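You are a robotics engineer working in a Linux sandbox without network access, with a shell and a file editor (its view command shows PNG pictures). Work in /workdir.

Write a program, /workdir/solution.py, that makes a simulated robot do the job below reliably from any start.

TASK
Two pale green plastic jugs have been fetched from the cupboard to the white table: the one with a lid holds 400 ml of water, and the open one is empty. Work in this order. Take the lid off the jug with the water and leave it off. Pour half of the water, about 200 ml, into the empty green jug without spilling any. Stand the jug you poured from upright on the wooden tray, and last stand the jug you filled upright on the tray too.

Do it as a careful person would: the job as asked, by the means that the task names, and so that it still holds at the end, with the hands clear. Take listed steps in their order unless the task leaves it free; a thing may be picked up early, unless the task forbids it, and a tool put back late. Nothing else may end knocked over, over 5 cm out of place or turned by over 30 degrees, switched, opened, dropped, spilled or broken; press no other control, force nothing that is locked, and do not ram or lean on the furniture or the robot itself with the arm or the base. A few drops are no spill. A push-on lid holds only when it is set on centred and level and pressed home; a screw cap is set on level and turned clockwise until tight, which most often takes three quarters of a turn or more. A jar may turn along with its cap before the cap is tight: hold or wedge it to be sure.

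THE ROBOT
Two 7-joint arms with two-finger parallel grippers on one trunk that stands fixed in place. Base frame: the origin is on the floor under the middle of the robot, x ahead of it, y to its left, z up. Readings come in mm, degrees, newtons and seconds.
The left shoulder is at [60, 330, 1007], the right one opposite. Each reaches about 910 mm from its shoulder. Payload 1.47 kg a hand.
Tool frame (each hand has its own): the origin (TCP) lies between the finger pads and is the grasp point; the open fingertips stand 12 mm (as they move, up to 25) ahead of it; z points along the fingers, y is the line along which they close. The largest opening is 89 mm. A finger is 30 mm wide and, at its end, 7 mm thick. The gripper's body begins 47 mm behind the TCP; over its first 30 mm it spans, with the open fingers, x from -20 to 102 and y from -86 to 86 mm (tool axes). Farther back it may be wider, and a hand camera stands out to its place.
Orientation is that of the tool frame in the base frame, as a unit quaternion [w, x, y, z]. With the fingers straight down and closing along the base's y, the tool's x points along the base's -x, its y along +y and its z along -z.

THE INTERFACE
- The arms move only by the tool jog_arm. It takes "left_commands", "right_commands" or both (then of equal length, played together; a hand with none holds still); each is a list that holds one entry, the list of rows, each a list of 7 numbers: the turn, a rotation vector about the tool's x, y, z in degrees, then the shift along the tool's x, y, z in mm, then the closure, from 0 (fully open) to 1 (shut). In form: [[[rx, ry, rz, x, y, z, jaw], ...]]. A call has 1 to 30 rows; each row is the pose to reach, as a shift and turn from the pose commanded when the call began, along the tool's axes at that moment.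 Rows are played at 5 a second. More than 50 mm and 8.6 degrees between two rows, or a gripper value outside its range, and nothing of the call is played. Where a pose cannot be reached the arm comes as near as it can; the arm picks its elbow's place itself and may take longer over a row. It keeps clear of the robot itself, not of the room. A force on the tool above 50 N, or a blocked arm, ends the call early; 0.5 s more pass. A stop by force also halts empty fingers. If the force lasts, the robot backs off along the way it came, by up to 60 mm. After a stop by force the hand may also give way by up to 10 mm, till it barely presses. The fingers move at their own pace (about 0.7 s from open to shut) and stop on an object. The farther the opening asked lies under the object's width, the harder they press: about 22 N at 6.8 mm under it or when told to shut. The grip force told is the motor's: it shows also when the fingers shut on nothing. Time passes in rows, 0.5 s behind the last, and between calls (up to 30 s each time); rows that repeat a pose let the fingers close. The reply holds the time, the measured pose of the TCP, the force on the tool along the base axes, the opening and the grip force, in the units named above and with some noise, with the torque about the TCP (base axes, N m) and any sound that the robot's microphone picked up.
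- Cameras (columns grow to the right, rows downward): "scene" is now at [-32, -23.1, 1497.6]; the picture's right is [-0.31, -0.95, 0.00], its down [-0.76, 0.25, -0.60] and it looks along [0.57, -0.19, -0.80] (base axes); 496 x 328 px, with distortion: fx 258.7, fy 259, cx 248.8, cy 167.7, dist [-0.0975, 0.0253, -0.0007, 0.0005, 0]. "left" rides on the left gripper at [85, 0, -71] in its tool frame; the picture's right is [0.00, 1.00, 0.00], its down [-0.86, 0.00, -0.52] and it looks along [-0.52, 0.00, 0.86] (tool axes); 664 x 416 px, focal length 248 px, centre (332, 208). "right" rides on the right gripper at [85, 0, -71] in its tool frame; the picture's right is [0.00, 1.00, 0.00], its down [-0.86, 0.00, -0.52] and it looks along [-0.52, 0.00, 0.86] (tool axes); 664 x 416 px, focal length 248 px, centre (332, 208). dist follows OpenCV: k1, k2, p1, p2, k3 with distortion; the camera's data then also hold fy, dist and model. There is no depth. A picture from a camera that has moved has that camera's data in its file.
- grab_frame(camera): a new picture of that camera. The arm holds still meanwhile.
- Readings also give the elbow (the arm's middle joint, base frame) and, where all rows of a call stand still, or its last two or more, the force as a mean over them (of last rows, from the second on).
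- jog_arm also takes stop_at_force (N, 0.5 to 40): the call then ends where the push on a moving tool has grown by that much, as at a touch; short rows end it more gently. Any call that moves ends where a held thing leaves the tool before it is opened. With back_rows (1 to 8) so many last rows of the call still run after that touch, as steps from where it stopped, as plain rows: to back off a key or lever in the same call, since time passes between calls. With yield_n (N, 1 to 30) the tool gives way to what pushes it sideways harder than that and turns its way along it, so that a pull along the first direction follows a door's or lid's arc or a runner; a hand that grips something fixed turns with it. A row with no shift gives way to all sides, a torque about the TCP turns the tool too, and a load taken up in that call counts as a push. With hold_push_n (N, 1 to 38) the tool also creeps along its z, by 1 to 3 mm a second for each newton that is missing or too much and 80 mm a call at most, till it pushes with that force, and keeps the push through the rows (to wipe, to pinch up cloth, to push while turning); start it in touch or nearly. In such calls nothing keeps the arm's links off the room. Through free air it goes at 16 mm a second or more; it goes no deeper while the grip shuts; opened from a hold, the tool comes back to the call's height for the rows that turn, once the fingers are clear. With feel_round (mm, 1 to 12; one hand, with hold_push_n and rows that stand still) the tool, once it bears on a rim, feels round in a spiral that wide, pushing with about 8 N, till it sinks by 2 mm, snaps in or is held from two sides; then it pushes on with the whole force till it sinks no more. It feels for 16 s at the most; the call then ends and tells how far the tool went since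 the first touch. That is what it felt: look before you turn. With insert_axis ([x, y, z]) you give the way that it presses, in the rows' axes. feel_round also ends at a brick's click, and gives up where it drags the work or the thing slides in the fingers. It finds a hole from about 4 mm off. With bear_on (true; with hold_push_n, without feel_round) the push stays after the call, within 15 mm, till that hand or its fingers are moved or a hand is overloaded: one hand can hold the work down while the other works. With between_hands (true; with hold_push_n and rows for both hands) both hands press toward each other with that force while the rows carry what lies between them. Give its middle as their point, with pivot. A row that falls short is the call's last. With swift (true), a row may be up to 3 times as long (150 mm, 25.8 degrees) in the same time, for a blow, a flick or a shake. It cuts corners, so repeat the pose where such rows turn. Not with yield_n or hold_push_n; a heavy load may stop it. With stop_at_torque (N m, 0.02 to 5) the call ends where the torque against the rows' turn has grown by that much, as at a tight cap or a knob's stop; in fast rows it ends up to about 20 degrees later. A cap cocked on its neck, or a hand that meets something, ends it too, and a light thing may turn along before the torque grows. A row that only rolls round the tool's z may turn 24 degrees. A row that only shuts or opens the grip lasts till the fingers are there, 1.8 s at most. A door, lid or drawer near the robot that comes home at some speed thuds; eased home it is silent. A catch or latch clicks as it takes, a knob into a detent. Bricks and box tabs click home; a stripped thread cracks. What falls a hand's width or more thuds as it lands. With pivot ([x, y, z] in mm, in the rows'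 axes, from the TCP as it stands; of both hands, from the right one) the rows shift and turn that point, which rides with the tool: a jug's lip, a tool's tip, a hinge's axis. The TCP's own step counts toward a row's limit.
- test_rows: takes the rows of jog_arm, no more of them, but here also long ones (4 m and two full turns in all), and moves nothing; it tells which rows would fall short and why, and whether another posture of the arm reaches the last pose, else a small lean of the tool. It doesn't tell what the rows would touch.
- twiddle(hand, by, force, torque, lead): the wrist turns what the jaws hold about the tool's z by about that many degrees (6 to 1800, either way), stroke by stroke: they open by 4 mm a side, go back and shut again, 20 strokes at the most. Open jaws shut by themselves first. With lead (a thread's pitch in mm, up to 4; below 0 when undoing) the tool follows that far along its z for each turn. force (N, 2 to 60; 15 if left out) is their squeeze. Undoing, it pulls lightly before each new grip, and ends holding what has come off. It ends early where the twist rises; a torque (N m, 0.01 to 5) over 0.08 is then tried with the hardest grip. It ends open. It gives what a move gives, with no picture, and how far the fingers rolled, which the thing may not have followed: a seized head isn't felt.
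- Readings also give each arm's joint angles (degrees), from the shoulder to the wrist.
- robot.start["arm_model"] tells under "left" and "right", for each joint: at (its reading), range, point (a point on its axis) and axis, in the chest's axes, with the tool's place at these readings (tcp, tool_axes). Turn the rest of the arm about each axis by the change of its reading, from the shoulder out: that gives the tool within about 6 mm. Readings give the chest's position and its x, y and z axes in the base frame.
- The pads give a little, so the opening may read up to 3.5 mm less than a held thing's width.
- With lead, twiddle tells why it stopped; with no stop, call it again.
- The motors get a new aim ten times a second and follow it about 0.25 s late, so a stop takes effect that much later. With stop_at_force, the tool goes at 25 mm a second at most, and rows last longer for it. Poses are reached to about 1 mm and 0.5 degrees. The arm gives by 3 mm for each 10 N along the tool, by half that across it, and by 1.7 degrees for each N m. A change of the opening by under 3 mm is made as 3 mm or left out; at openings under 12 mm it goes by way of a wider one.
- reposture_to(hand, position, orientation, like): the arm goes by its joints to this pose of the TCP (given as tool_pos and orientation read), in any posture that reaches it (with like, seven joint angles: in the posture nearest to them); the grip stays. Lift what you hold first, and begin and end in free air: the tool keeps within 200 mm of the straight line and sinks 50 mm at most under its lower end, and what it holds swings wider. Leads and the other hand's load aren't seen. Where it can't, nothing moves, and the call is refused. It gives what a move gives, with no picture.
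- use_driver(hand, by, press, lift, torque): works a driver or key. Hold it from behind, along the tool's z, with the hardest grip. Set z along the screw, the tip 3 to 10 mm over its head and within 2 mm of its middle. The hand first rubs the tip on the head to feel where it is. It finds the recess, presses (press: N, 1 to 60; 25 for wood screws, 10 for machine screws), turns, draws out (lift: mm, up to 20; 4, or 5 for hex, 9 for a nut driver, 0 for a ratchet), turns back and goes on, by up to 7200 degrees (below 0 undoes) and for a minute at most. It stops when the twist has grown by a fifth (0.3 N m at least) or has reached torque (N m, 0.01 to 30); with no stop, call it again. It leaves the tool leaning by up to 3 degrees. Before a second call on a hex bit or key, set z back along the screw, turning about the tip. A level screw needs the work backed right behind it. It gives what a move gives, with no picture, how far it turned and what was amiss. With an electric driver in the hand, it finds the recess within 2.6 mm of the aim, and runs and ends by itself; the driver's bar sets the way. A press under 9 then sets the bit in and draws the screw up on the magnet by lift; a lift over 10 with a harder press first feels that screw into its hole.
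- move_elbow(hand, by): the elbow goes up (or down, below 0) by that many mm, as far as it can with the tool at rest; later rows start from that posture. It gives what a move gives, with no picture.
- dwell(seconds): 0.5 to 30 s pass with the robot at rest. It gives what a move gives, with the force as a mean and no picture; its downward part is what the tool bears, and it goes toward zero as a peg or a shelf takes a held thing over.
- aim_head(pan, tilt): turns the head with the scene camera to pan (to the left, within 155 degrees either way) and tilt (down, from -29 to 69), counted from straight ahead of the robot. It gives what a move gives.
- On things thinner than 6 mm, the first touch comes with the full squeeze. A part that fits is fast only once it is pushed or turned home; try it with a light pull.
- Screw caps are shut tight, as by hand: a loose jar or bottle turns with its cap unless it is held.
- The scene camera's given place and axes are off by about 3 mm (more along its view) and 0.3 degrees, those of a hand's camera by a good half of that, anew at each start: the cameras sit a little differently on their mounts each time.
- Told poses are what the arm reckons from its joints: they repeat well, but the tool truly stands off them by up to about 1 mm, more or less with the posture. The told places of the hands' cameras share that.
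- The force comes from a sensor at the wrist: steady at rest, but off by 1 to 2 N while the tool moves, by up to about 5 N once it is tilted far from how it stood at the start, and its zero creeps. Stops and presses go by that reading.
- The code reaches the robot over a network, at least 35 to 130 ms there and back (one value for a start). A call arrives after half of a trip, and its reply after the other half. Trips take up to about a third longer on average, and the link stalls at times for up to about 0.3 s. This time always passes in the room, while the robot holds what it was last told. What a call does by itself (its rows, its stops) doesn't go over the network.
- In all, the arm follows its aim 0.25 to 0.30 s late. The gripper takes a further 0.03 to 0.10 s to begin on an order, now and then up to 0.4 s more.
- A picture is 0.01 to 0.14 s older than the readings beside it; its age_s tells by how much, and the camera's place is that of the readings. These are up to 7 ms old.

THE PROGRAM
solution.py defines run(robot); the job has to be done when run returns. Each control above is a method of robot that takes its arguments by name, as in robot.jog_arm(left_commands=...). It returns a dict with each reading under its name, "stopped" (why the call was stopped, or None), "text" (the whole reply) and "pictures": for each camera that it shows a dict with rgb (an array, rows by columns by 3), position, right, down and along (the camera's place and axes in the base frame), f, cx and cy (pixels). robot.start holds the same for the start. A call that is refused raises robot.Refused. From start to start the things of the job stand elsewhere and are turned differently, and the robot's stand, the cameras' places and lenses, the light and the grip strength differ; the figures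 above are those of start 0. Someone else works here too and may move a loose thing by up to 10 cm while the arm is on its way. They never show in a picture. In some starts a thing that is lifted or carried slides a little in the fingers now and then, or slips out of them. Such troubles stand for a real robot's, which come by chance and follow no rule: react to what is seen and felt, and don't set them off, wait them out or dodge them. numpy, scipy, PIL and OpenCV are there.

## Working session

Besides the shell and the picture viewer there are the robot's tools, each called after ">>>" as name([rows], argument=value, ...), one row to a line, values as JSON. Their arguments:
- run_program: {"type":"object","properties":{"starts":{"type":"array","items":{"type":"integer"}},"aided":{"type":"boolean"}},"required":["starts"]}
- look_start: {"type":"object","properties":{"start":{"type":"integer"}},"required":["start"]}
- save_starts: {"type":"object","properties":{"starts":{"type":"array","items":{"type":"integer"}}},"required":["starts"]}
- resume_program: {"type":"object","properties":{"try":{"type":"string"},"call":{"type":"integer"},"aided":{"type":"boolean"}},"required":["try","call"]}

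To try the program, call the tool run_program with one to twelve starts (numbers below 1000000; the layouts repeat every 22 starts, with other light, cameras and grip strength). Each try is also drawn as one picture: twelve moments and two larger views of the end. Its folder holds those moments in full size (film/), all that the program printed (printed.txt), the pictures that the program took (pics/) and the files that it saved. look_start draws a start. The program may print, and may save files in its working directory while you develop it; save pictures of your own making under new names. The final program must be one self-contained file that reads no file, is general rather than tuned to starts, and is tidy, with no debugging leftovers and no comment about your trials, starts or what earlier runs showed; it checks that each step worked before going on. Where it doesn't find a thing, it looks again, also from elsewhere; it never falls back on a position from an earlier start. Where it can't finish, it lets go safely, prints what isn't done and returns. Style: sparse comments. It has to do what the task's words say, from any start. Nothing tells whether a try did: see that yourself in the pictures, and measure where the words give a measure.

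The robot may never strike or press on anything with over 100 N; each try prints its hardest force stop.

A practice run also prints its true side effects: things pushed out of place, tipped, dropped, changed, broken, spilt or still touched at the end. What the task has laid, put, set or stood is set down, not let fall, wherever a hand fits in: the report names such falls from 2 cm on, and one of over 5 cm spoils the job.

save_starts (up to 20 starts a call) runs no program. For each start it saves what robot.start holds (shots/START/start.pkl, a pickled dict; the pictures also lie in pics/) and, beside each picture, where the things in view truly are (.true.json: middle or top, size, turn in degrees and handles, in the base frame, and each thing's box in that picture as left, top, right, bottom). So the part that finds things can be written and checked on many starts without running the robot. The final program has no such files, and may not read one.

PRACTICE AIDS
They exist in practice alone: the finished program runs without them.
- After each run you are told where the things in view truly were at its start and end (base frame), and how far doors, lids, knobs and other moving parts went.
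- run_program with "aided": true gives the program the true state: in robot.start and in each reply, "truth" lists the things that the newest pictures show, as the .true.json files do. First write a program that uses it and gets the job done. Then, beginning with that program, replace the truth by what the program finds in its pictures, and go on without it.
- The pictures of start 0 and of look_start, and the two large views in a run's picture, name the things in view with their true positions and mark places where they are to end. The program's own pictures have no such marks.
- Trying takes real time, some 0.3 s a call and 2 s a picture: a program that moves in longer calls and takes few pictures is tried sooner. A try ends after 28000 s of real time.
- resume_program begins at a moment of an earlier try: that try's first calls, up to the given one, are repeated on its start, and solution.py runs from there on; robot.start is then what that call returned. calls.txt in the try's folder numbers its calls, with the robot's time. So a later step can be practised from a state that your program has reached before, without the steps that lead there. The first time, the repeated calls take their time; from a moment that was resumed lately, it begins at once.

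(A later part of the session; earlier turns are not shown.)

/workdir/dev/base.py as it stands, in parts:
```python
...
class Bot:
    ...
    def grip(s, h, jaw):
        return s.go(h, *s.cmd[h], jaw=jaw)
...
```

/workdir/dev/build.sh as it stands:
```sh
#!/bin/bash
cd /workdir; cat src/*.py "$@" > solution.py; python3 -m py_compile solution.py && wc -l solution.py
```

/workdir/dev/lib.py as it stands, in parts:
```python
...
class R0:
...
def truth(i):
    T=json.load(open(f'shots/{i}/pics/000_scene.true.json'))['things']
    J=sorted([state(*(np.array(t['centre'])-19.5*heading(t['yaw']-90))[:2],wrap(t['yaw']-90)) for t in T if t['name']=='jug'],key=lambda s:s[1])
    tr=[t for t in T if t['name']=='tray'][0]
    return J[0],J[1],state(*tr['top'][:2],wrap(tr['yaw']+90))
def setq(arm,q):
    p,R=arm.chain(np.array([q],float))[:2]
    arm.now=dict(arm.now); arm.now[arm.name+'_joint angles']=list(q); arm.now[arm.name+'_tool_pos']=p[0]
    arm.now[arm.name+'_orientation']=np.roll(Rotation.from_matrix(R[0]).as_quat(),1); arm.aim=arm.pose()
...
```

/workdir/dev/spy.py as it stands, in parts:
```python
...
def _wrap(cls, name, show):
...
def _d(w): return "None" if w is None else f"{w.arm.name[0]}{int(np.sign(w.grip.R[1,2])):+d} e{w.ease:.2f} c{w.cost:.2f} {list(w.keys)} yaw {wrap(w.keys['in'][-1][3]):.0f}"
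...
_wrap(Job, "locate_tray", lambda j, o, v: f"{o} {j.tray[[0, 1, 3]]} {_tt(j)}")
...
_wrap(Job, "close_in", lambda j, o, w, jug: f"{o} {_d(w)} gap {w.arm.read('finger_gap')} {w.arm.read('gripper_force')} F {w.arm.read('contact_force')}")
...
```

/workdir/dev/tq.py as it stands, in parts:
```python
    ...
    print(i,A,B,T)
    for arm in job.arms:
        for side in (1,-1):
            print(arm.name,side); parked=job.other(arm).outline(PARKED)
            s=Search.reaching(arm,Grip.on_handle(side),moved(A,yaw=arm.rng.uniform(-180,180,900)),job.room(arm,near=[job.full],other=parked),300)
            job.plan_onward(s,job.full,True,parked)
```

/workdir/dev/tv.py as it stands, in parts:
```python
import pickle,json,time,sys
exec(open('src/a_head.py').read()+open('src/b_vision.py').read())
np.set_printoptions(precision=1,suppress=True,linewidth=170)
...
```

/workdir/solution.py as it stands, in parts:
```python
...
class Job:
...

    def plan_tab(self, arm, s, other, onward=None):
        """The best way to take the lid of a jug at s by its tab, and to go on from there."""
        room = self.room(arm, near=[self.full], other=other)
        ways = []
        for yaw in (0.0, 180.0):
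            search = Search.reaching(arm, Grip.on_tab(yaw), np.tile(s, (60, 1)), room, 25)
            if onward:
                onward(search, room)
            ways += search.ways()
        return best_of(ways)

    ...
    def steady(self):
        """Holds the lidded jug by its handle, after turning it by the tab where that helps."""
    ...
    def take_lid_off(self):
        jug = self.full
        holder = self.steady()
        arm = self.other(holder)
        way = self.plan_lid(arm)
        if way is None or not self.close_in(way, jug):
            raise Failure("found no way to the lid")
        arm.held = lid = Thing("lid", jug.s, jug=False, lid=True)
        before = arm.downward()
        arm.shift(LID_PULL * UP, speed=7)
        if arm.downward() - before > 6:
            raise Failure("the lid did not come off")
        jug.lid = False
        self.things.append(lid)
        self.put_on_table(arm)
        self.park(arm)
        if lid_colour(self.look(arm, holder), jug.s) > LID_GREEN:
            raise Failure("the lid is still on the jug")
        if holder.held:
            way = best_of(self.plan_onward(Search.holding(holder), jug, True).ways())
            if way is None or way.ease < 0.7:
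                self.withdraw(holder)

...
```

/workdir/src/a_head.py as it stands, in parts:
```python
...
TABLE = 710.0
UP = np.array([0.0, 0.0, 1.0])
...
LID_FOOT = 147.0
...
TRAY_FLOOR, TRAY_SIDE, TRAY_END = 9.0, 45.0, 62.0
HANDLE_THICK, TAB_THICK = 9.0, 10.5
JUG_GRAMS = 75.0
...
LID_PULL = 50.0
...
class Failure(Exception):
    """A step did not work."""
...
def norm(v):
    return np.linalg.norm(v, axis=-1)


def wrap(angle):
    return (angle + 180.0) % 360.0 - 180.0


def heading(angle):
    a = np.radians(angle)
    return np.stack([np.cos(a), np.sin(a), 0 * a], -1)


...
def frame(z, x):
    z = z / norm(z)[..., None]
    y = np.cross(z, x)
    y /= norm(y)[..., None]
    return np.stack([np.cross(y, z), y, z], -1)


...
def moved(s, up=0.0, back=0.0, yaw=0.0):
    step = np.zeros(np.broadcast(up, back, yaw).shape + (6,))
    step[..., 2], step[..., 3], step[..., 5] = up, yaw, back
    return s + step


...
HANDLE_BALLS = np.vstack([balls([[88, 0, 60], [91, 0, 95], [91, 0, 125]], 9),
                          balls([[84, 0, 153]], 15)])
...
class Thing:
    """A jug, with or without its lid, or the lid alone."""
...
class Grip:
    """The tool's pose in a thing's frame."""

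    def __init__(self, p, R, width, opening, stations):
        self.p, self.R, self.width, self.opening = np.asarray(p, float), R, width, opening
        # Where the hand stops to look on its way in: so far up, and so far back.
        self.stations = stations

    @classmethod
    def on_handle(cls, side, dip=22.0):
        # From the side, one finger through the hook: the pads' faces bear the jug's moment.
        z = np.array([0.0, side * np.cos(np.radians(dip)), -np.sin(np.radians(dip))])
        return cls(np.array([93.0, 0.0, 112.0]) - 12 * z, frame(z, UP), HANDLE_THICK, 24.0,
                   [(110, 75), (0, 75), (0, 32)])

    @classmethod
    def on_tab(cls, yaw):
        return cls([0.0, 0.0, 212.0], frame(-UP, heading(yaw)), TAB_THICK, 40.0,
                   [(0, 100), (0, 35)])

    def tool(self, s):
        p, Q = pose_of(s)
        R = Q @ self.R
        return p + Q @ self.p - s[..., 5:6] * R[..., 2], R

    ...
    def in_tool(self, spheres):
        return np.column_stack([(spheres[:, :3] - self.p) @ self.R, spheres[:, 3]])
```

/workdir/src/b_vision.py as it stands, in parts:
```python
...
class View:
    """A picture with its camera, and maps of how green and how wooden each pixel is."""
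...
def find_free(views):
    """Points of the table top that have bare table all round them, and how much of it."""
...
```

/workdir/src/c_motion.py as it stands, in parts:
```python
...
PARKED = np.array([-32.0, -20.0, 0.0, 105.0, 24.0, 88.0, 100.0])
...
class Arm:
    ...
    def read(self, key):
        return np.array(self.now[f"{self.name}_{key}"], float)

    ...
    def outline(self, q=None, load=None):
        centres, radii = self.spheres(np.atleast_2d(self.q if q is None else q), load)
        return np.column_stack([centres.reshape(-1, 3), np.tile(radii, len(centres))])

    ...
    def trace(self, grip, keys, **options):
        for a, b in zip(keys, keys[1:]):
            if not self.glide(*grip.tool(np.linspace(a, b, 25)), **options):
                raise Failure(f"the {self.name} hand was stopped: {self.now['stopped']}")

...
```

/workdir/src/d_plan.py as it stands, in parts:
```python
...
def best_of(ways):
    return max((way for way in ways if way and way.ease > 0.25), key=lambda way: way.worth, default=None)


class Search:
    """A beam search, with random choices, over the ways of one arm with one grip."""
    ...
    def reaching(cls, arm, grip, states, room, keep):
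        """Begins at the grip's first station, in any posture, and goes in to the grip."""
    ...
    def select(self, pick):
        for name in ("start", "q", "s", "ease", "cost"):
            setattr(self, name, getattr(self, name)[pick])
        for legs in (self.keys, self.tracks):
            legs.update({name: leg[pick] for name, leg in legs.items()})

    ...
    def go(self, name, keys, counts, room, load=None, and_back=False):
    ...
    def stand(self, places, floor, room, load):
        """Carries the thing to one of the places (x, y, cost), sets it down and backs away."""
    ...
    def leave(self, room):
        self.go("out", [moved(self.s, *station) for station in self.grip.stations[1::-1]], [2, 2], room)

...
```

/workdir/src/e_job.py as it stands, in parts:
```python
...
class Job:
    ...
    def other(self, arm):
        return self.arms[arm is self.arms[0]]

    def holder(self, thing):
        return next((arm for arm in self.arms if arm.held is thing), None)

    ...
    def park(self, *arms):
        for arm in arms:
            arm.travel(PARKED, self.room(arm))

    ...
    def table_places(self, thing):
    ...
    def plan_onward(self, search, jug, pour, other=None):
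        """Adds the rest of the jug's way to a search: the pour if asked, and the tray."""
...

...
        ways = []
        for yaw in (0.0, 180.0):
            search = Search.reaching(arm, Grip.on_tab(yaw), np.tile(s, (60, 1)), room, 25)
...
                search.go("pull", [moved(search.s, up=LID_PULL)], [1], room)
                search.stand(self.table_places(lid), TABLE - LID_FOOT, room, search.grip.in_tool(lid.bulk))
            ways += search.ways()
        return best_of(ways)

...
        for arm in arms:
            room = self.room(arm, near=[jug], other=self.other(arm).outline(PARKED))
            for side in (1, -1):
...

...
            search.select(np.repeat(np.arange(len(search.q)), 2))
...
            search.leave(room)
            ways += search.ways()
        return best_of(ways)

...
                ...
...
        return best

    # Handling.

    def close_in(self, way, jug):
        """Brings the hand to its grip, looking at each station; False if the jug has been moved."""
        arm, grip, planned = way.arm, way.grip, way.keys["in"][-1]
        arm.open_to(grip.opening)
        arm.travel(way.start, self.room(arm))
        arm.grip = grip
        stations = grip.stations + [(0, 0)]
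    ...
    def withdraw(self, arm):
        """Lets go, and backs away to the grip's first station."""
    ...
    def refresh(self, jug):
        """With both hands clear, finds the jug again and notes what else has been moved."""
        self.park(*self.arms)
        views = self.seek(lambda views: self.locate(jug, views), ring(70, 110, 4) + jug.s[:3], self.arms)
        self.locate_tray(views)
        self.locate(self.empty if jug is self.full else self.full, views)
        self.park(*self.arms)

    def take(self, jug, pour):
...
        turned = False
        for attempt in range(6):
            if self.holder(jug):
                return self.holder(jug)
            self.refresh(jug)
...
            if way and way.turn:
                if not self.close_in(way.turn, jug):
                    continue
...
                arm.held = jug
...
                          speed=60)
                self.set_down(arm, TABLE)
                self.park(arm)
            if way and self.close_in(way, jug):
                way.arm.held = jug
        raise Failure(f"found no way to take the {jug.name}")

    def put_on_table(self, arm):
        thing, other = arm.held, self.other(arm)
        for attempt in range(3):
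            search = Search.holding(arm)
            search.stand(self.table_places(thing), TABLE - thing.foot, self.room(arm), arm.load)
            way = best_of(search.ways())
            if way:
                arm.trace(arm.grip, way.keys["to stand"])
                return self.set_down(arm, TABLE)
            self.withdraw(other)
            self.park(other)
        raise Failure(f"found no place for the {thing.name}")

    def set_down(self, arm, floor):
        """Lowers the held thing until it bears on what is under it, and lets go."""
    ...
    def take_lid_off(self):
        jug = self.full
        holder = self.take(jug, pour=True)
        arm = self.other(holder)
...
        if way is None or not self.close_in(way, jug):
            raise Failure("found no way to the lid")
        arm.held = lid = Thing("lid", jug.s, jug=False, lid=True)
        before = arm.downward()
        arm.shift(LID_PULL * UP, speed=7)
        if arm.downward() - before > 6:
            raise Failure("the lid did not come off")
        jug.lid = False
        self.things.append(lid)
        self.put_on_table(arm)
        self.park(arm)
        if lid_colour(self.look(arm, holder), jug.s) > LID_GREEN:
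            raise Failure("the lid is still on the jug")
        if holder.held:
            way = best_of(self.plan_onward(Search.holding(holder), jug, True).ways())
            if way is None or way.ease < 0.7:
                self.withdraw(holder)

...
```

```bash
cd /workdir && python3 - <<'E'
p='src/e_job.py'; s=open(p).read()
old=s[s.index('    def plan_tab('):s.index('    # Handling.')]
new='''    def plan_lid(self, arm, s, holder, and_away=False):
        """The best way to pull the lid off a jug at s, and to set it on the table if asked."""
        room, lid = self.room(arm, near=[self.full], other=holder), Thing("lid", s, jug=False, lid=True)
        ways = []
        for yaw in (0.0, 180.0):
            search = Search.reaching(arm, Grip.on_tab(yaw), np.tile(s, (60, 1)), room, 25)
            if and_away:
                search.go("pull", [moved(search.s, up=LID_PULL)], [1], room)
                search.stand(self.table_places(lid), TABLE - LID_FOOT, room, search.grip.in_tool(lid.bulk))
            ways += search.ways()
        return best_of(ways)

    def reach_handle(self, jug, states, arms):
        """Searches that take the handle of a jug at one of the states, by arm and side."""
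        for arm in arms:
            room = self.room(arm, near=[jug], other=self.other(arm).outline(PARKED))
            for side in (1, -1):
                yield Search.reaching(arm, Grip.on_handle(side), states, room, max(len(states) // 3, 20))

    def plan_turn(self, jug, yaw):
        """The best way to lift a jug a little and turn it on the spot."""
        ways, by = [], wrap(yaw - jug.s[3])
        for search in self.reach_handle(jug, np.tile(jug.s, (90, 1)), self.arms):
            room = self.room(search.arm, without=[jug], other=self.other(search.arm).outline(PARKED))
            search.select(np.repeat(np.arange(len(search.q)), 2))
            turn = np.resize([by, by - 360 * np.sign(by)], len(search.q))
            search.cost += np.abs(turn) / 1200
            search.go("turn", [moved(search.s, up=8), moved(search.s, up=8, yaw=turn)], [1, 12], room,
                      search.grip.in_tool(jug.bulk))
            search.leave(room)
            ways += search.ways()
        return best_of(ways)

    def plan_steadying(self, way):
        """The hold for taking the lid off: that of the way to pour, else one by the other hand."""
        s, holds = way.keys["in"][-1], [way]
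        for search in self.reach_handle(self.full, np.tile(s, (50, 1)), [self.other(way.arm)]):
            for hold in search.ways():
                hold.ease, hold.cost = min(hold.ease, way.ease), way.cost + 0.2
                holds.append(hold)
        for hold in holds:
            lid = self.plan_lid(self.other(hold.arm), s, hold.arm.outline(hold.tracks["in"][-1]))
            hold.ease = min(hold.ease, lid.ease) if lid else 0
        return best_of(holds)

    def plan_taking(self, jug, pour, turning):
        """The best way to take a jug for what is left to do with it, after a turn if asked."""
        turns = self.arms[0].rng.uniform(-180, 180, 800) if turning else np.zeros(150)
        ways, best = [], None
        for search in self.reach_handle(jug, moved(jug.s, yaw=turns), self.arms):
            ways += self.plan_onward(search, jug, pour, self.other(search.arm).outline(PARKED)).ways(5)
        for way in sorted(ways, key=lambda way: -way.worth):
            if best and best.worth >= way.worth - 0.2 * turning:
                break
            if jug.lid:
                way = self.plan_steadying(way)
            if way and turning:
                way.turn = self.plan_turn(jug, way.keys["in"][-1][3])
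                way.ease = min(way.ease, way.turn.ease) if way.turn else 0
                way.cost += 0.2
            best = best_of([best, way])
        return best

'''
s=s.replace(old,new)
old=s[s.index('    def take(self'):s.index('    def put_on_table(')]
new='''    def take(self, jug, pour):
        """Takes a jug by its handle, after turning it where it stands awkwardly; gives the arm."""
        turned = False
        for attempt in range(6):
            if self.holder(jug):
                return self.holder(jug)
            self.refresh(jug)
            way = self.plan_taking(jug, pour, False)
            if way is None or (way.ease < 0.7 and not turned):
                way = best_of([way, self.plan_taking(jug, pour, True)])
            if way and way.turn:
                if not self.close_in(way.turn, jug):
                    continue
                arm, turned = way.turn.arm, True
                arm.held = jug
                arm.trace(arm.grip, way.turn.keys["turn"] + np.r_[jug.s[:2] - way.turn.keys["turn"][0, :2], 0, 0, 0, 0],
                          speed=60)
                self.set_down(arm, TABLE)
                self.park(arm)
            if way and self.close_in(way, jug):
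                way.arm.held = jug
        raise Failure(f"found no way to take the {jug.name}")

'''
s=s.replace(old,new)
s=s.replace('''        holder = self.steady()
        arm = self.other(holder)
        way = self.plan_lid(arm)
''','''        holder = self.take(jug, pour=True)
        arm = self.other(holder)
        way = self.plan_lid(arm, jug.s, holder.outline(), True) or self.plan_lid(arm, jug.s, holder.outline())
''')
open(p,'w').write(s)
s=open('dev/spy.py').read()
s=s.replace('''_wrap(Job, "plan_steadying", lambda j, o, t: _d(o))
_wrap(Job, "plan_lid", lambda j, o, a: _d(o))''','''_wrap(Job, "plan_taking", lambda j, o, jug, p, t: f"{jug.name} turning {t} {_d(o)} turn {_d(o.turn) if o else None}")''')
open('dev/spy.py','w').write(s)
E
cat > dev/tp.py <<'E'
exec(open('dev/lib.py').read())
def d(w): return 'None' if w is None else f"{w.arm.name[0]}{int(np.sign(w.grip.R[1,2])):+d}{'' if 'down' in w.keys else '*'} e{w.ease:.2f}"+(f" T({d(w.turn)} to {wrap(w.keys['in'][-1][3]):.0f})" if w.turn else '')
def plan(job,jug,pour):
    w=job.plan_taking(jug,pour,False)
    if w is None or w.ease<0.7: w=best_of([w,job.plan_taking(jug,pour,True)])
    return w
for i in map(int,sys.argv[1:]):
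    r=R0(i%22); job=Job(r); A,B,T=truth(i%22)
    if i>=22:
        rng=np.random.default_rng(i); A[3],B[3]=rng.uniform(-180,180,2)
        for _ in range(100):
            k=rng.integers(3); S=[A.copy(),B.copy(),T.copy()]; S[k][:3]+=heading(rng.uniform(0,360))*rng.uniform(40,100)
            if norm(S[0][:2]-S[1][:2])>175 and max(S[0][0],S[1][0])<S[2][0]-205 and min(S[0][0],S[1][0])>385: A,B,T=S; break
    job.full,job.empty=Thing('full',A,lid=True),Thing('empty',B); job.things=[job.full,job.empty]; job.tray=T
    V=[View(r.start['pictures'][c],np.vstack([a.outline()[:9 if a.name==c else None] for a in job.arms])) for c in ('scene','left','right')]
    job.free=find_free(V)
    for a in job.arms: setq(a,PARKED)
    t=time.time(); out=[f'{i} A {A[[0,1,3]].round()} B {B[[0,1,3]].round()}']
    w=plan(job,job.full,True); out.append(d(w))
    if w is not None:
        job.full.s=w.keys['in'][-1]; setq(w.arm,w.tracks['in'][-1])
        l=job.plan_lid(job.other(w.arm),job.full.s,w.arm.outline(),True); out.append('lid '+d(l))
        job.full.lid=False
        if l is not None: job.things.append(Thing('lid',l.keys['down'][-1],False,True))
        setq(w.arm,PARKED)
        if 'down' not in w.keys: w=plan(job,job.full,True); out.append('re '+d(w))
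    if w is not None:
        out.append(f"pour {wrap(w.keys['pour'][-1][3]):.0f} at {(w.keys['down'][-1][:2]-T[:2]).round()}")
        job.full.s=w.keys['down'][-1]
        out.append('B '+d(plan(job,job.empty,False)))
    print(*out,f'{time.time()-t:.0f}s',sep=' | ',flush=True)
E
OMP_NUM_THREADS=1 python3 dev/tp.py $(seq 0 10) > /tmp/a.txt & OMP_NUM_THREADS=1 python3 dev/tp.py $(seq 11 21) > /tmp/b.txt; wait; cat /tmp/a.txt /tmp/b.txt
```

```text
0 A [ 580. -308. -120.] B [ 583. -118.   86.] | l+1* e0.64 | lid r+0 e1.00 | re r+1 e0.64 | pour -59 at [-10. 105.] | B l-1 e0.72 | 27s
1 A [ 500. -183.  109.] B [483.  10. 160.] | l-1 e0.58 | lid r+0 e1.00 | pour 80 at [-10.  95.] | B l+1 e1.00 | 17s
2 A [ 474. -107. -109.] B [558.  91. -74.] | l+1 e0.76 | lid r+0 e1.00 | pour -130 at [-10.  95.] | B l+1 e1.00 | 7s
3 A [ 487. -263.  127.] B [525.  27. -12.] | None | 14s
4 A [ 391. -215.   -5.] B [401.  34. -16.] | l-1 e0.56 T(r+1* e0.85 to 83) | lid r+0 e1.00 | pour 50 at [-20.  95.] | B r+1 e1.00 | 15s
5 A [ 514. -202.  128.] B [491.   3.  24.] | None | 10s
6 A [ 404. -104.  -76.] B [577.  18. -85.] | None | 14s
7 A [ 508. -256.  -84.] B [524. -18. 126.] | None | 12s
8 A [ 442. -252.   81.] B [451.  18.  30.] | l-1 e0.68 | lid r+0 e1.00 | pour 139 at [  30. -105.] | B l-1 e0.99 | 21s
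9 A [ 530. -260. -120.] B [ 506. -102.   80.] | l+1* e0.61 | lid r+0 e1.00 | re r+1 e0.63 | pour -71 at [-1. 85.] | B r-1 e0.99 | 24s
10 A [ 530. -367. -120.] B [ 525. -176.  -92.] | l+1 e0.25 T(l+1* e0.25 to -140) | lid r+0 e1.00 | pour -152 at [-10. 105.] | B r-1 e0.42 T(l+1* e0.42 to -131) | 17s
11 A [ 485. -246. -111.] B [506. -44.  41.] | None | 12s
12 A [ 514. -245.   94.] B [ 511.  157. -167.] | l-1 e0.60 T(l-1* e1.00 to 86) | lid r+0 e1.00 | pour 20 at [-20.  85.] | B l-1 e1.00 | 16s
13 A [ 530. -326. -120.] B [501. -81. -43.] | l+1 e0.81 T(l+1* e0.85 to -130) | lid None | pour -140 at [ 40. 115.] | B r+1 e0.90 | 11s
14 A [ 467. -196.  -54.] B [446.   6.  16.] | r+1 e0.76 | lid None | pour -41 at [-20.  95.] | B r+1 e1.00 | 4s
15 A [ 530. -314. -120.] B [514. -52. -71.] | l+1* e0.94 T(l+1* e1.00 to -138) | lid r+0 e1.00 | re r-1 e0.94 | pour -142 at [-10.  95.] | B l+1 e0.90 | 16s
16 A [ 525. -261.   41.] B [592.  32. 179.] | l-1 e0.76 | lid r+0 e1.00 | pour 44 at [-20. 105.] | B r-1 e1.00 | 6s
17 A [ 454. -290.   80.] B [454. -92.  25.] | None | 11s
18 A [ 530. -324. -120.] B [533. -75. -99.] | l+1* e0.71 T(l+1* e0.86 to -144) | lid r+0 e1.00 | re r-1 e1.00 | pour -158 at [ 10. -95.] | B l+1 e0.98 | 16s
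19 A [ 503. -210. -102.] B [513.  -4.  90.] | None | 13s
20 A [ 532. -258. -150.] B [533.  15. -35.] | l+1* e1.00 | lid r+0 e1.00 | re r-1 e1.00 | pour -138 at [-30. -85.] | B r+1 e0.97 | 14s
21 A [ 437. -271. -126.] B [ 442.   74. -165.] | l+1 e0.62 T(r-1* e1.00 to -145) | lid r+0 e1.00 | pour -103 at [ 10. -85.] | B r-1 e1.00 | 14s
```

```bash
cd /workdir && sed -e "s/Thing('full',A,lid=True)/Thing('full',A)/" -e "/job.full.s=w.keys\['in'\]/,/'down' not in w.keys: w=/d" -e "s/^    if w is not None:$/    if w is not None:\n        pass/" dev/tp.py > dev/tp2.py
OMP_NUM_THREADS=1 python3 dev/tp2.py $(seq 0 10) $(seq 22 32) > /tmp/a.txt & OMP_NUM_THREADS=1 python3 dev/tp2.py $(seq 11 21) $(seq 33 43) > /tmp/b.txt; wait; cat /tmp/a.txt /tmp/b.txt | sort -n
```

```text
0 A [ 580. -308. -120.] B [ 583. -118.   86.] | r+1 e0.64 | pour -63 at [ 10. 105.] | B l-1 e0.85 | 14s
1 A [ 500. -183.  109.] B [483.  10. 160.] | l-1 e0.58 | pour 80 at [-10.  95.] | B l+1 e1.00 | 14s
2 A [ 474. -107. -109.] B [558.  91. -74.] | l+1 e0.76 | pour -130 at [-10.  95.] | B l+1 e0.97 | 6s
3 A [ 487. -263.  127.] B [525.  27. -12.] | None | 9s
4 A [ 391. -215.   -5.] B [401.  34. -16.] | l-1 e0.56 T(r+1* e0.85 to 83) | pour 50 at [-20.  95.] | B r+1 e0.99 | 11s
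5 A [ 514. -202.  128.] B [491.   3.  24.] | None | 10s
6 A [ 404. -104.  -76.] B [577.  18. -85.] | None | 9s
7 A [ 508. -256.  -84.] B [524. -18. 126.] | None | 10s
8 A [ 442. -252.   81.] B [451.  18.  30.] | l-1 e0.68 | pour 139 at [  30. -105.] | B l-1 e1.00 | 15s
9 A [ 530. -260. -120.] B [ 506. -102.   80.] | r+1 e0.61 | pour -57 at [ 11. -85.] | B r-1 e0.96 | 11s
10 A [ 530. -367. -120.] B [ 525. -176.  -92.] | l+1 e0.25 T(l+1* e0.25 to -140) | pour -152 at [-10. 105.] | B r-1 e0.42 T(l+1* e0.42 to -133) | 18s
11 A [ 485. -246. -111.] B [506. -44.  41.] | None | 9s
12 A [ 514. -245.   94.] B [ 511.  157. -167.] | l-1 e0.60 T(l-1* e1.00 to 86) | pour 20 at [-20.  85.] | B r-1 e1.00 | 14s
13 A [ 530. -326. -120.] B [501. -81. -43.] | r-1 e0.85 T(l+1* e0.85 to -144) | pour -147 at [-50. -95.] | B r+1 e0.91 | 8s
14 A [ 467. -196.  -54.] B [446.   6.  16.] | r+1 e0.77 | pour -41 at [-20.  95.] | B r+1 e1.00 | 3s
15 A [ 530. -314. -120.] B [514. -52. -71.] | r-1 e1.00 T(l+1* e1.00 to -141) | pour -144 at [ 20. -85.] | B l+1 e0.92 | 9s
16 A [ 525. -261.   41.] B [592.  32. 179.] | l-1 e0.76 | pour 44 at [-20. 105.] | B r-1 e1.00 | 4s
17 A [ 454. -290.   80.] B [454. -92.  25.] | None | 9s
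18 A [ 530. -324. -120.] B [533. -75. -99.] | l+1 e0.33 T(l+1* e0.89 to -140) | pour -179 at [ 20. 105.] | B l+1 e0.98 | 13s
19 A [ 503. -210. -102.] B [513.  -4.  90.] | None | 10s
20 A [ 532. -258. -150.] B [533.  15. -35.] | r-1 e1.00 | pour -135 at [   0. -105.] | B r+1 e0.94 | 5s
21 A [ 437. -271. -126.] B [ 442.   74. -165.] | r-1 e0.52 | pour 138 at [10. 95.] | B r-1 e1.00 | 12s
22 A [ 580. -308.  -48.] B [ 557.  -72. -108.] | r+1 e1.00 | pour -27 at [ 10. 105.] | B r+1 e1.00 | 3s
23 A [ 532. -225.   70.] B [483.  10.  51.] | None | 11s
24 A [ 459. -169.  -61.] B [558.  91. -34.] | l-1 e0.27 T(r+1* e0.27 to 40) | pour 60 at [-20. 105.] | B l+1 e1.00 | 14s
25 A [ 460. -233. -122.] B [ 525.   27. -180.] | l+1 e0.90 T(r-1* e1.00 to -146) | pour -123 at [30. 75.] | B r-1 e1.00 | 14s
26 A [ 391. -215.   -3.] B [401.  34. -96.] | r+1 e1.00 T(r+1* e1.00 to 26) | pour -2 at [ 0. 95.] | B l+1 e0.99 | 12s
27 A [ 514. -202.   71.] B [491.   3. -67.] | None | 11s
28 A [ 404. -104.  127.] B [577.  18. 139.] | None | 10s
29 A [ 503. -208. -162.] B [524. -18.   2.] | r-1 e1.00 | pour -147 at [-10. -95.] | B l-1 e1.00 | 6s
30 A [ 482. -296.  -95.] B [451.  18. -26.] | None | 8s
31 A [ 530. -260.  145.] B [ 426.  -88. -156.] | r-1 e0.43 | pour 139 at [ 12. -95.] | B r-1 e1.00 | 11s
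32 A [ 530. -367. -122.] B [ 489. -103.   26.] | r-1 e0.53 T(l+1* e0.53 to -150) | pour -144 at [  40. -115.] | B r-1 e1.00 | 9s
33 A [ 485. -246.  -20.] B [506. -44.  25.] | r+1 e0.71 | pour -48 at [-10. -95.] | B l-1 e1.00 | 2s
34 A [ 474. -302. -179.] B [511. 157. 134.] | r-1 e1.00 | pour -142 at [-10. -95.] | B l+1 e1.00 | 6s
35 A [ 530. -326.  -58.] B [501. -81. -15.] | r+1 e0.84 | pour -75 at [-40.  85.] | B r+1 e1.00 | 3s
36 A [ 467. -196. -115.] B [447.  54. -37.] | r-1 e1.00 | pour -140 at [ -20. -105.] | B l-1 e1.00 | 5s
37 A [ 512. -371.   73.] B [514. -52.  58.] | r-1 e0.66 | pour 123 at [ 20. 105.] | B r-1 e1.00 | 17s
38 A [ 525. -261.   -5.] B [529. -40. -90.] | r+1 e1.00 T(r+1* e1.00 to 19) | pour -14 at [-20.  95.] | B l+1 e0.93 | 11s
39 A [ 454. -290.    1.] B [454. -92.  14.] | r+1 e0.68 | pour -42 at [   0. -115.] | B l-1 e1.00 | 12s
40 A [ 530. -324.   83.] B [533. -75.  70.] | r-1 e0.54 | pour -142 at [ 10. -95.] | B r-1 e1.00 | 16s
41 A [ 503. -210.  163.] B [513.  -4.  96.] | r-1 e0.85 T(r-1* e0.85 to 177) | pour -136 at [   0. -115.] | B r-1 e1.00 | 16s
42 A [ 532. -258.   99.] B [518. -28. -22.] | l-1 e0.59 | pour 105 at [10. 75.] | B r+1 e1.00 | 14s
43 A [ 451. -187.   55.] B [ 442.   74. -164.] | None | 11s
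```

```bash
cd /workdir && sed -e 's/moved(A,yaw=arm.rng.uniform(-180,180,900))/np.tile(A,(300,1))/' -e 's/for arm in job.arms:$/for arm in job.arms[1:]:/' -e "s/            job.plan_onward/            [print('      ',q,round(e,2)) for q,e in list(zip(s.q,s.ease))[:40:5]]\n            job.plan_onward/" dev/tq.py > dev/tq2.py; OMP_NUM_THREADS=1 python3 dev/tq2.py 7 5 6 3
```

```text
7 [ 508.  -255.6  710.   -84.     0.     0. ] [524.5 -17.8 710.  126.    0.    0. ] [ 770. -117.  710.    0.    0.    0.]
right 1
   in        n89 ok0 good0 best 0.00 unreach 80 {'joint': 89, 'self1': 89} [ 0  0  0 89 89  0 23]
right -1
5 [ 514.  -202.4  710.   128.     0.     0. ] [491.2   3.1 710.   24.    0.    0. ] [827. -30. 710.   0.   0.   0.]
right 1
right -1
   in        n60 ok0 good0 best 0.00 unreach 37 {'joint': 60, 'self1': 60} [ 0  0  0 60 37  0 23]
6 [ 404.3 -104.1  710.   -76.     0.     0. ] [577.3  18.4 710.  -85.    0.    0. ] [817. -30. 710.   0.   0.   0.]
right 1
right -1
3 [ 486.7 -262.6  710.   127.     0.     0. ] [524.9  27.1 710.  -12.    0.    0. ] [ 820. -104.  710.    0.    0.    0.]
right 1
right -1
```

```bash
cd /workdir && python3 - <<'E'
p='src/a_head.py'; s=open(p).read()
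s=s.replace('''    def tool(self, s):''','''    @classmethod
    def on_bar(cls, yaw):
        # From above, across the handle's top: too weak to lift the jug, but good to swivel it.
        return cls([78.0, 0.0, 171.0], frame(-UP, heading(yaw)), BAR_WIDTH, 52.0, [(0, 135), (0, 50)])

    def tool(self, s):''')
s=s.replace("HANDLE_THICK, TAB_THICK = 9.0, 10.5","HANDLE_THICK, BAR_WIDTH, TAB_THICK = 9.0, 24.0, 10.5")
open(p,'w').write(s)
p='src/e_job.py'; s=open(p).read()
old=s[s.index('    def plan_turn('):s.index('    def plan_steadying(')]
new='''    def plan_turn(self, jug, yaw):
        """The best way to swivel a jug on the spot."""
        ways, by = [], wrap(yaw - jug.s[3])
        for arm in self.arms:
            room = self.room(arm, near=[jug], other=self.other(arm).outline(PARKED))
            for grip in (Grip.on_bar(0.0), Grip.on_bar(180.0)):
                search = Search.reaching(arm, grip, np.tile(jug.s, (70, 1)), room, 30)
                search.select(np.repeat(np.arange(len(search.q)), 2))
                turn = np.resize([by, by - 360 * np.sign(by)], len(search.q))
                search.cost += np.abs(turn) / 1200
                search.go("turn", [moved(search.s, yaw=turn)], [14], room, grip.in_tool(HANDLE_BALLS))
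                search.leave(room)
                ways += search.ways()
        return best_of(ways)

'''
s=s.replace(old,new)
old=s[s.index("                arm, turned = way.turn.arm, True"):s.index("            if way and self.close_in(way, jug):")]
new='''                arm, (first, last) = way.turn.arm, way.turn.keys["turn"]
                arm.held, turned = jug, True
                arm.trace(arm.grip, [jug.s, moved(jug.s, yaw=last[3] - first[3] - wrap(jug.s[3] - first[3]))])
                self.withdraw(arm)
                self.park(arm)
'''
s=s.replace(old,new)
s=s.replace("way.worth - 0.2 * turning","way.worth - 0.15 * turning").replace("way.cost += 0.2\n","way.cost += 0.15\n")
open(p,'w').write(s)
E
OMP_NUM_THREADS=1 python3 dev/tp.py $(seq 0 10) $(seq 22 32) > /tmp/a.txt & OMP_NUM_THREADS=1 python3 dev/tp.py $(seq 11 21) $(seq 33 43) > /tmp/b.txt; wait; cat /tmp/a.txt /tmp/b.txt | sort -n
```

```text
0 A [ 580. -308. -120.] B [ 583. -118.   86.] | l+1 e0.75 T(r+0* e1.00 to -170) | lid r+0 e1.00 | pour -175 at [10. 85.] | B r+1 e1.00 T(r+0* e1.00 to -151) | 22s
1 A [ 500. -183.  109.] B [483.  10. 160.] | l-1 e0.58 | lid r+0 e1.00 | pour 80 at [-10.  95.] | B l+1 e1.00 | 18s
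2 A [ 474. -107. -109.] B [558.  91. -74.] | l+1 e0.76 | lid r+0 e1.00 | pour -130 at [-10.  95.] | B l+1 e1.00 | 8s
3 A [ 487. -263.  127.] B [525.  27. -12.] | l+1* e1.00 T(r+0* e1.00 to -125) | lid r+0 e1.00 | re r-1 e1.00 | pour -149 at [   0. -105.] | B l-1 e0.99 | 19s
4 A [ 391. -215.   -5.] B [401.  34. -16.] | r-1 e1.00 T(r+0* e1.00 to -104) | lid None | pour -126 at [ 20. -75.] | B l-1 e1.00 | 10s
5 A [ 514. -202.  128.] B [491.   3.  24.] | l+1* e0.91 T(r+0* e1.00 to -145) | lid r+0 e1.00 | re r-1 e1.00 | pour -136 at [-10. -85.] | B l-1 e1.00 | 18s
6 A [ 404. -104.  -76.] B [577.  18. -85.] | l+1 e1.00 T(l+0* e1.00 to 139) | lid r+0 e1.00 | pour 164 at [ 40. 105.] | B l+1 e0.96 | 11s
7 A [ 508. -256.  -84.] B [524. -18. 126.] | l+1 e0.87 T(r+0* e1.00 to -139) | lid r+0 e1.00 | pour -153 at [ 0. 75.] | B l+1 e1.00 | 15s
8 A [ 442. -252.   81.] B [451.  18.  30.] | l+1* e1.00 T(r+0* e1.00 to -133) | lid r+0 e1.00 | re r-1 e1.00 | pour -139 at [ -10. -105.] | B l-1 e1.00 | 21s
9 A [ 530. -260. -120.] B [ 506. -102.   80.] | l+1 e1.00 T(r+0* e1.00 to -151) | lid r+0 e1.00 | pour 141 at [ 31. -74.] | B r-1 e1.00 | 14s
10 A [ 530. -367. -120.] B [ 525. -176.  -92.] | l+1 e0.79 T(r+0* e1.00 to -166) | lid r+0 e1.00 | pour 172 at [  0. 105.] | B r+1 e1.00 T(r+0* e1.00 to -36) | 13s
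11 A [ 485. -246. -111.] B [506. -44.  41.] | l+1* e1.00 T(r+0* e1.00 to -163) | lid r+0 e1.00 | re r-1 e1.00 | pour -146 at [ -50. -115.] | B l-1 e1.00 | 20s
12 A [ 514. -245.   94.] B [ 511.  157. -167.] | l+1* e0.99 T(r+0* e1.00 to -178) | lid r+0 e1.00 | re r+1 e1.00 | pour -95 at [ 10. -75.] | B l-1 e1.00 | 19s
13 A [ 530. -326. -120.] B [501. -81. -43.] | l+1 e0.81 T(r+0* e1.00 to -162) | lid r+0 e0.81 | pour -136 at [ 30. 115.] | B r+1 e0.85 | 12s
14 A [ 467. -196.  -54.] B [446.   6.  16.] | r+1 e0.76 | lid None | pour -41 at [-20.  95.] | B r+1 e1.00 | 5s
15 A [ 530. -314. -120.] B [514. -52. -71.] | l+1* e1.00 T(r+0* e1.00 to -143) | lid r+0 e1.00 | re r-1 e1.00 | pour -139 at [   0. -105.] | B l+1 e1.00 | 18s
16 A [ 525. -261.   41.] B [592.  32. 179.] | l-1 e0.76 | lid r+0 e1.00 | pour 44 at [-20. 105.] | B r-1 e1.00 | 6s
17 A [ 454. -290.   80.] B [454. -92.  25.] | l+1* e1.00 T(r+0* e1.00 to -166) | lid r+0 e1.00 | re r-1 e1.00 | pour -141 at [ 10. -95.] | B l-1 e1.00 | 16s
18 A [ 530. -324. -120.] B [533. -75. -99.] | l+1 e0.93 T(r+0* e1.00 to -166) | lid r+0 e1.00 | pour -167 at [ 30. 115.] | B l+1 e0.98 | 12s
19 A [ 503. -210. -102.] B [513.  -4.  90.] | l+1 e1.00 T(r+0* e1.00 to -161) | lid r+0 e1.00 | pour 156 at [ 30. 115.] | B r-1 e0.95 | 15s
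20 A [ 532. -258. -150.] B [533.  15. -35.] | l+1* e1.00 | lid r+0 e1.00 | re r-1 e1.00 | pour -138 at [-30. -85.] | B r+1 e0.97 | 13s
21 A [ 437. -271. -126.] B [ 442.   74. -165.] | l+1 e0.62 T(r+0* e1.00 to -145) | lid r+0 e1.00 | pour -103 at [ 10. -85.] | B r-1 e1.00 | 15s
22 A [ 580. -308.  -48.] B [ 557.  -72. -108.] | l+1 e0.84 T(r+0* e1.00 to -162) | lid r+0 e1.00 | pour 174 at [ 0. 75.] | B r+1 e1.00 | 14s
23 A [ 532. -225.   70.] B [483.  10.  51.] | l+1* e1.00 T(r+0* e1.00 to -148) | lid r+0 e1.00 | re r-1 e1.00 | pour -142 at [ -20. -115.] | B r-1 e1.00 | 18s
24 A [ 459. -169.  -61.] B [558.  91. -34.] | r-1 e1.00 T(r+0* e1.00 to -150) | lid l+0 e1.00 | pour -138 at [-20. -85.] | B l+1 e1.00 | 10s
25 A [ 460. -233. -122.] B [ 525.   27. -180.] | l+1 e0.76 T(r+0* e1.00 to -171) | lid r+0 e1.00 | pour -119 at [ 0. 85.] | B r-1 e1.00 | 12s
26 A [ 391. -215.   -3.] B [401.  34. -96.] | r+1 e0.63 | lid None | pour -31 at [-10. 115.] | B l+1 e0.99 | 15s
27 A [ 514. -202.   71.] B [491.   3. -67.] | l+1 e0.60 T(r+0* e0.60 to -136) | lid r+0 e1.00 | pour -135 at [ 50. 115.] | B l+1 e1.00 | 20s
28 A [ 404. -104.  127.] B [577.  18. 139.] | r+1 e1.00 T(l+0* e1.00 to -9) | lid None | pour -57 at [-30. -95.] | B l-1 e1.00 | 11s
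29 A [ 503. -208. -162.] B [524. -18.   2.] | l+1 e0.99 | lid r+0 e1.00 | pour -122 at [50. 75.] | B r+1 e1.00 | 7s
30 A [ 482. -296.  -95.] B [451.  18. -26.] | l+1 e0.74 T(r+0* e1.00 to -135) | lid r+0 e1.00 | pour -139 at [-10. 105.] | B r+1 e1.00 | 10s
31 A [ 530. -260.  145.] B [ 426.  -88. -156.] | l-1 e0.69 T(r+0* e0.69 to 19) | lid r+0 e1.00 | pour 15 at [-52.  94.] | B r+1 e1.00 | 12s
32 A [ 530. -367. -122.] B [ 489. -103.   26.] | l-1 e0.64 T(r+0* e1.00 to 69) | lid r+0 e0.91 | pour 136 at [-20.  85.] | B r-1 e0.91 | 9s
33 A [ 485. -246.  -20.] B [506. -44.  25.] | l+1 e1.00 T(r+0* e1.00 to -169) | lid r+0 e1.00 | pour 137 at [ 20. 115.] | B r+1 e1.00 | 12s
34 A [ 474. -302. -179.] B [511. 157. 134.] | l+1 e1.00 | lid r+0 e1.00 | pour -83 at [-50.  95.] | B l+1 e1.00 | 10s
35 A [ 530. -326.  -58.] B [501. -81. -15.] | l+1* e1.00 T(r+0* e1.00 to -146) | lid r+0 e1.00 | re r-1 e1.00 | pour -143 at [ 10. -95.] | B l-1 e1.00 | 16s
36 A [ 467. -196. -115.] B [447.  54. -37.] | r-1 e1.00 | lid None | pour -140 at [ -20. -105.] | B l-1 e1.00 | 5s
37 A [ 512. -371.   73.] B [514. -52.  58.] | l+1 e0.99 T(r+0* e1.00 to -147) | lid r+0 e1.00 | pour -144 at [40. 85.] | B r-1 e0.99 | 15s
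38 A [ 525. -261.   -5.] B [529. -40. -90.] | l+1 e1.00 T(r+0* e1.00 to -139) | lid r+0 e1.00 | pour 133 at [30. 95.] | B l+1 e0.98 | 11s
39 A [ 454. -290.    1.] B [454. -92.  14.] | l+1 e1.00 T(r+0* e1.00 to -157) | lid r+0 e1.00 | pour 141 at [-20. 115.] | B r+1 e1.00 | 11s
40 A [ 530. -324.   83.] B [533. -75.  70.] | l+1* e1.00 T(r+0* e1.00 to -164) | lid r+0 e1.00 | re r-1 e0.94 | pour -147 at [   0. -105.] | B r-1 e1.00 | 20s
41 A [ 503. -210.  163.] B [513.  -4.  96.] | l+1* e1.00 T(r+0* e1.00 to -159) | lid r+0 e1.00 | re r-1 e1.00 | pour -141 at [-30. -85.] | B r-1 e1.00 | 24s
42 A [ 532. -258.   99.] B [518. -28. -22.] | l+1 e1.00 T(r+0* e1.00 to -159) | lid r+0 e1.00 | pour -130 at [20. 95.] | B r+1 e1.00 | 11s
43 A [ 451. -187.   55.] B [ 442.   74. -164.] | r+1 e1.00 T(l+0* e1.00 to 43) | lid None | pour -17 at [-20. -75.] | B r-1 e1.00 | 10s
```

```bash
cd /workdir && dev/build.sh dev/spy.py
```

```text
1359 solution.py
```

>>> run_program(starts=[0], aided=true)

```text
start 0: the program crashed; ended at 164 s after 106 calls; force stops 0; side effects: none; picture: runs/016_start0/film.png
truly, at the start (base frame, mm): jug middle [570.0, -325.0, 797.0], turned -30.0 degrees; jug middle [584.0, -99.0, 797.0], turned 176.0 degrees; tray top [820.0, -158.0, 719.0], turned -90.0 degrees; jug lid middle [580.0, -308.0, 882.0], turned -30.0 degrees
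truly, at the end (base frame, mm): jug middle [567.0, -323.0, 797.0], turned -27.0 degrees; jug middle [584.0, -99.0, 797.0], turned 176.0 degrees; tray top [820.0, -158.0, 719.0], turned -90.0 degrees
 row 12 (right hand): the force on the tool changed by as much as was asked; the commanded pose now lies on the row's line, as far along as  [0.1, 0.4, 1.3] [-0.1, -0.1, 0.3]
[76 122s] downward: right -0.32 z 565.2
   stop 77 jog_arm stopped in row 6 (right hand): the force on the tool changed by as much as was asked; the commanded pose now lies on the row's line, as far along as t [0.2, 0.2, 1.5] [-0.1, -0.5, 0.5]
[78 125s] downward: right -0.50 z 565.1
   stop 79 jog_arm stopped in row 5 (right hand): the force on the tool changed by as much as was asked; the commanded pose now lies on the row's line, as far along as t [0.0, 0.2, 1.4] [-0.2, -0.3, 0.3]
[80 128s] downward: right -0.32 z 565.1
   stop 81 jog_arm stopped in row 5 (right hand): the force on the tool changed by as much as was asked; the commanded pose now lies on the row's line, as far along as t [0.1, 0.4, 1.4] [-0.2, -0.2, 0.7]
[82 130s] downward: right -0.61 z 565.1
[85 136s] set_down: 
   lid_colour 0.08
[94 141s] locate: full jug True 3v [ 578. -305. -118.] err [ 1.8  0.8 -0.5] yaw -1 tilt 0
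[94 141s] locate_tray: True [ 816. -153.    1.] err [-4.  5.] 1
[94 141s] locate: empty jug True 3v [ 583.5 -116.    91. ] err [-0.8  2.5 -0.5] yaw 5 tilt 0
[94 141s] plan_taking: full jug turning False r+1 e0.57 c0.24 ['in', 'to pour', 'pour', 'to stand', 'down', 'out'] yaw -118 turn None
[94 141s] plan_taking: full jug turning True r+1 e0.87 c0.36 ['in', 'to pour', 'pour', 'to stand', 'down', 'out'] yaw -47 turn r+0 e1.00 c0.08 ['in', 'turn', 'out'] yaw -118
Traceback (most recent call last):
  File "solution.py", line 1359, in run
    _run(_Spy(robot))
    ~~~~^^^^^^^^^^^^^
  File "solution.py", line 1295, in run
    step()
    ~~~~^^
  File "solution.py", line 1243, in pour_half
    arm = self.take(self.full, pour=True)
  File "solution.py", line 1148, in take
    if not self.close_in(way.turn, jug):
           ~~~~~~~~~~~~~^^^^^^^^^^^^^^^
  File "solution.py", line 1331, in g
    out = f(self, *a, **k)
  File "solution.py", line 1098, in close_in
    arm.travel(way.start, self.room(arm))
    ~~~~~~~~~~^^^^^^^^^^^^^^^^^^^^^^^^^^^
  File "solution.py", line 738, in travel
    raise Failure(f"the {self.name} arm found no clear way")
<run_path>.Failure: the right arm found no clear way
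```

```bash
cd /workdir && sed -n 7,40p runs/016_start0/printed.txt | cut -c1-260
```

```text
[13 20s] locate_tray: True [ 816. -153.    1.] err [-4.  5.] 1
[13 20s] locate: empty jug True 3v [ 584.5 -117.    92. ] err [-0.2  1.5 -0.5] yaw 6 tilt 0
[13 20s] plan_taking: full jug turning False l+1 e0.71 c0.50 ['in'] yaw -122 turn None
[19 32s] locate: full jug True 2v [ 579.5 -305.5 -120. ] err [-0.2  2.6 -0.5] yaw 0 tilt 0
[21 35s] locate: full jug True 1v [ 578.5 -305.5 -118. ] err [-0.7  2.3 -0.5] yaw 2 tilt 0
[23 36s] locate: full jug True 1v [ 578.5 -306.5 -117.5] err [-0.5  1.2 -0.5] yaw 2 tilt 0
[33 51s] weigh: left -3.48
[35 54s] close_in: True l+1 e0.71 c0.50 ['in'] yaw -122 gap 8.9 21.7 F [-0.2  1.1  3.1]
[52 73s] locate: full jug True 2v [ 577.5 -306.5 -118. ] err [ 1.3 -0.7 -0.5] yaw -1 tilt 0
[54 75s] locate: full jug True 1v [ 577.  -307.  -117.5] err [ 1.  -1.3 -0.5] yaw -0 tilt 0
[56 78s] close_in: True r+0 e0.74 c0.39 ['in', 'pull', 'to stand', 'down', 'out'] yaw -118 gap 10.5 21.5 F [-1.7  0.8  0.1]
[57 79s] downward: right -0.08 z 710.0
   SOUND 58 {'heard': 'pop'}
[60 89s] downward: right 0.26 z 760.0
[73 114s] downward: right 0.20 z 591.0
   stop 75 jog_arm stopped in row 12 (right hand): the force on the tool changed by as much as was asked; the commanded pose now lies on the row's line, as far along as  [0.1, 0.4, 1.3] [-0.1, -0.1, 0.3]
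[76 122s] downward: right -0.32 z 565.2
   stop 77 jog_arm stopped in row 6 (right hand): the force on the tool changed by as much as was asked; the commanded pose now lies on the row's line, as far along as t [0.2, 0.2, 1.5] [-0.1, -0.5, 0.5]
[78 125s] downward: right -0.50 z 565.1
   stop 79 jog_arm stopped in row 5 (right hand): the force on the tool changed by as much as was asked; the commanded pose now lies on the row's line, as far along as t [0.0, 0.2, 1.4] [-0.2, -0.3, 0.3]
[80 128s] downward: right -0.32 z 565.1
   stop 81 jog_arm stopped in row 5 (right hand): the force on the tool changed by as much as was asked; the commanded pose now lies on the row's line, as far along as t [0.1, 0.4, 1.4] [-0.2, -0.2, 0.7]
[82 130s] downward: right -0.61 z 565.1
[85 136s] set_down: 
   lid_colour 0.08
[94 141s] locate: full jug True 3v [ 578. -305. -118.] err [ 1.8  0.8 -0.5] yaw -1 tilt 0
[94 141s] locate_tray: True [ 816. -153.    1.] err [-4.  5.] 1
[94 141s] locate: empty jug True 3v [ 583.5 -116.    91. ] err [-0.8  2.5 -0.5] yaw 5 tilt 0
[94 141s] plan_taking: full jug turning False r+1 e0.57 c0.24 ['in', 'to pour', 'pour', 'to stand', 'down', 'out'] yaw -118 turn None
[94 141s] plan_taking: full jug turning True r+1 e0.87 c0.36 ['in', 'to pour', 'pour', 'to stand', 'down', 'out'] yaw -47 turn r+0 e1.00 c0.08 ['in', 'turn', 'out'] yaw -118
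Traceback (most recent call last):
```

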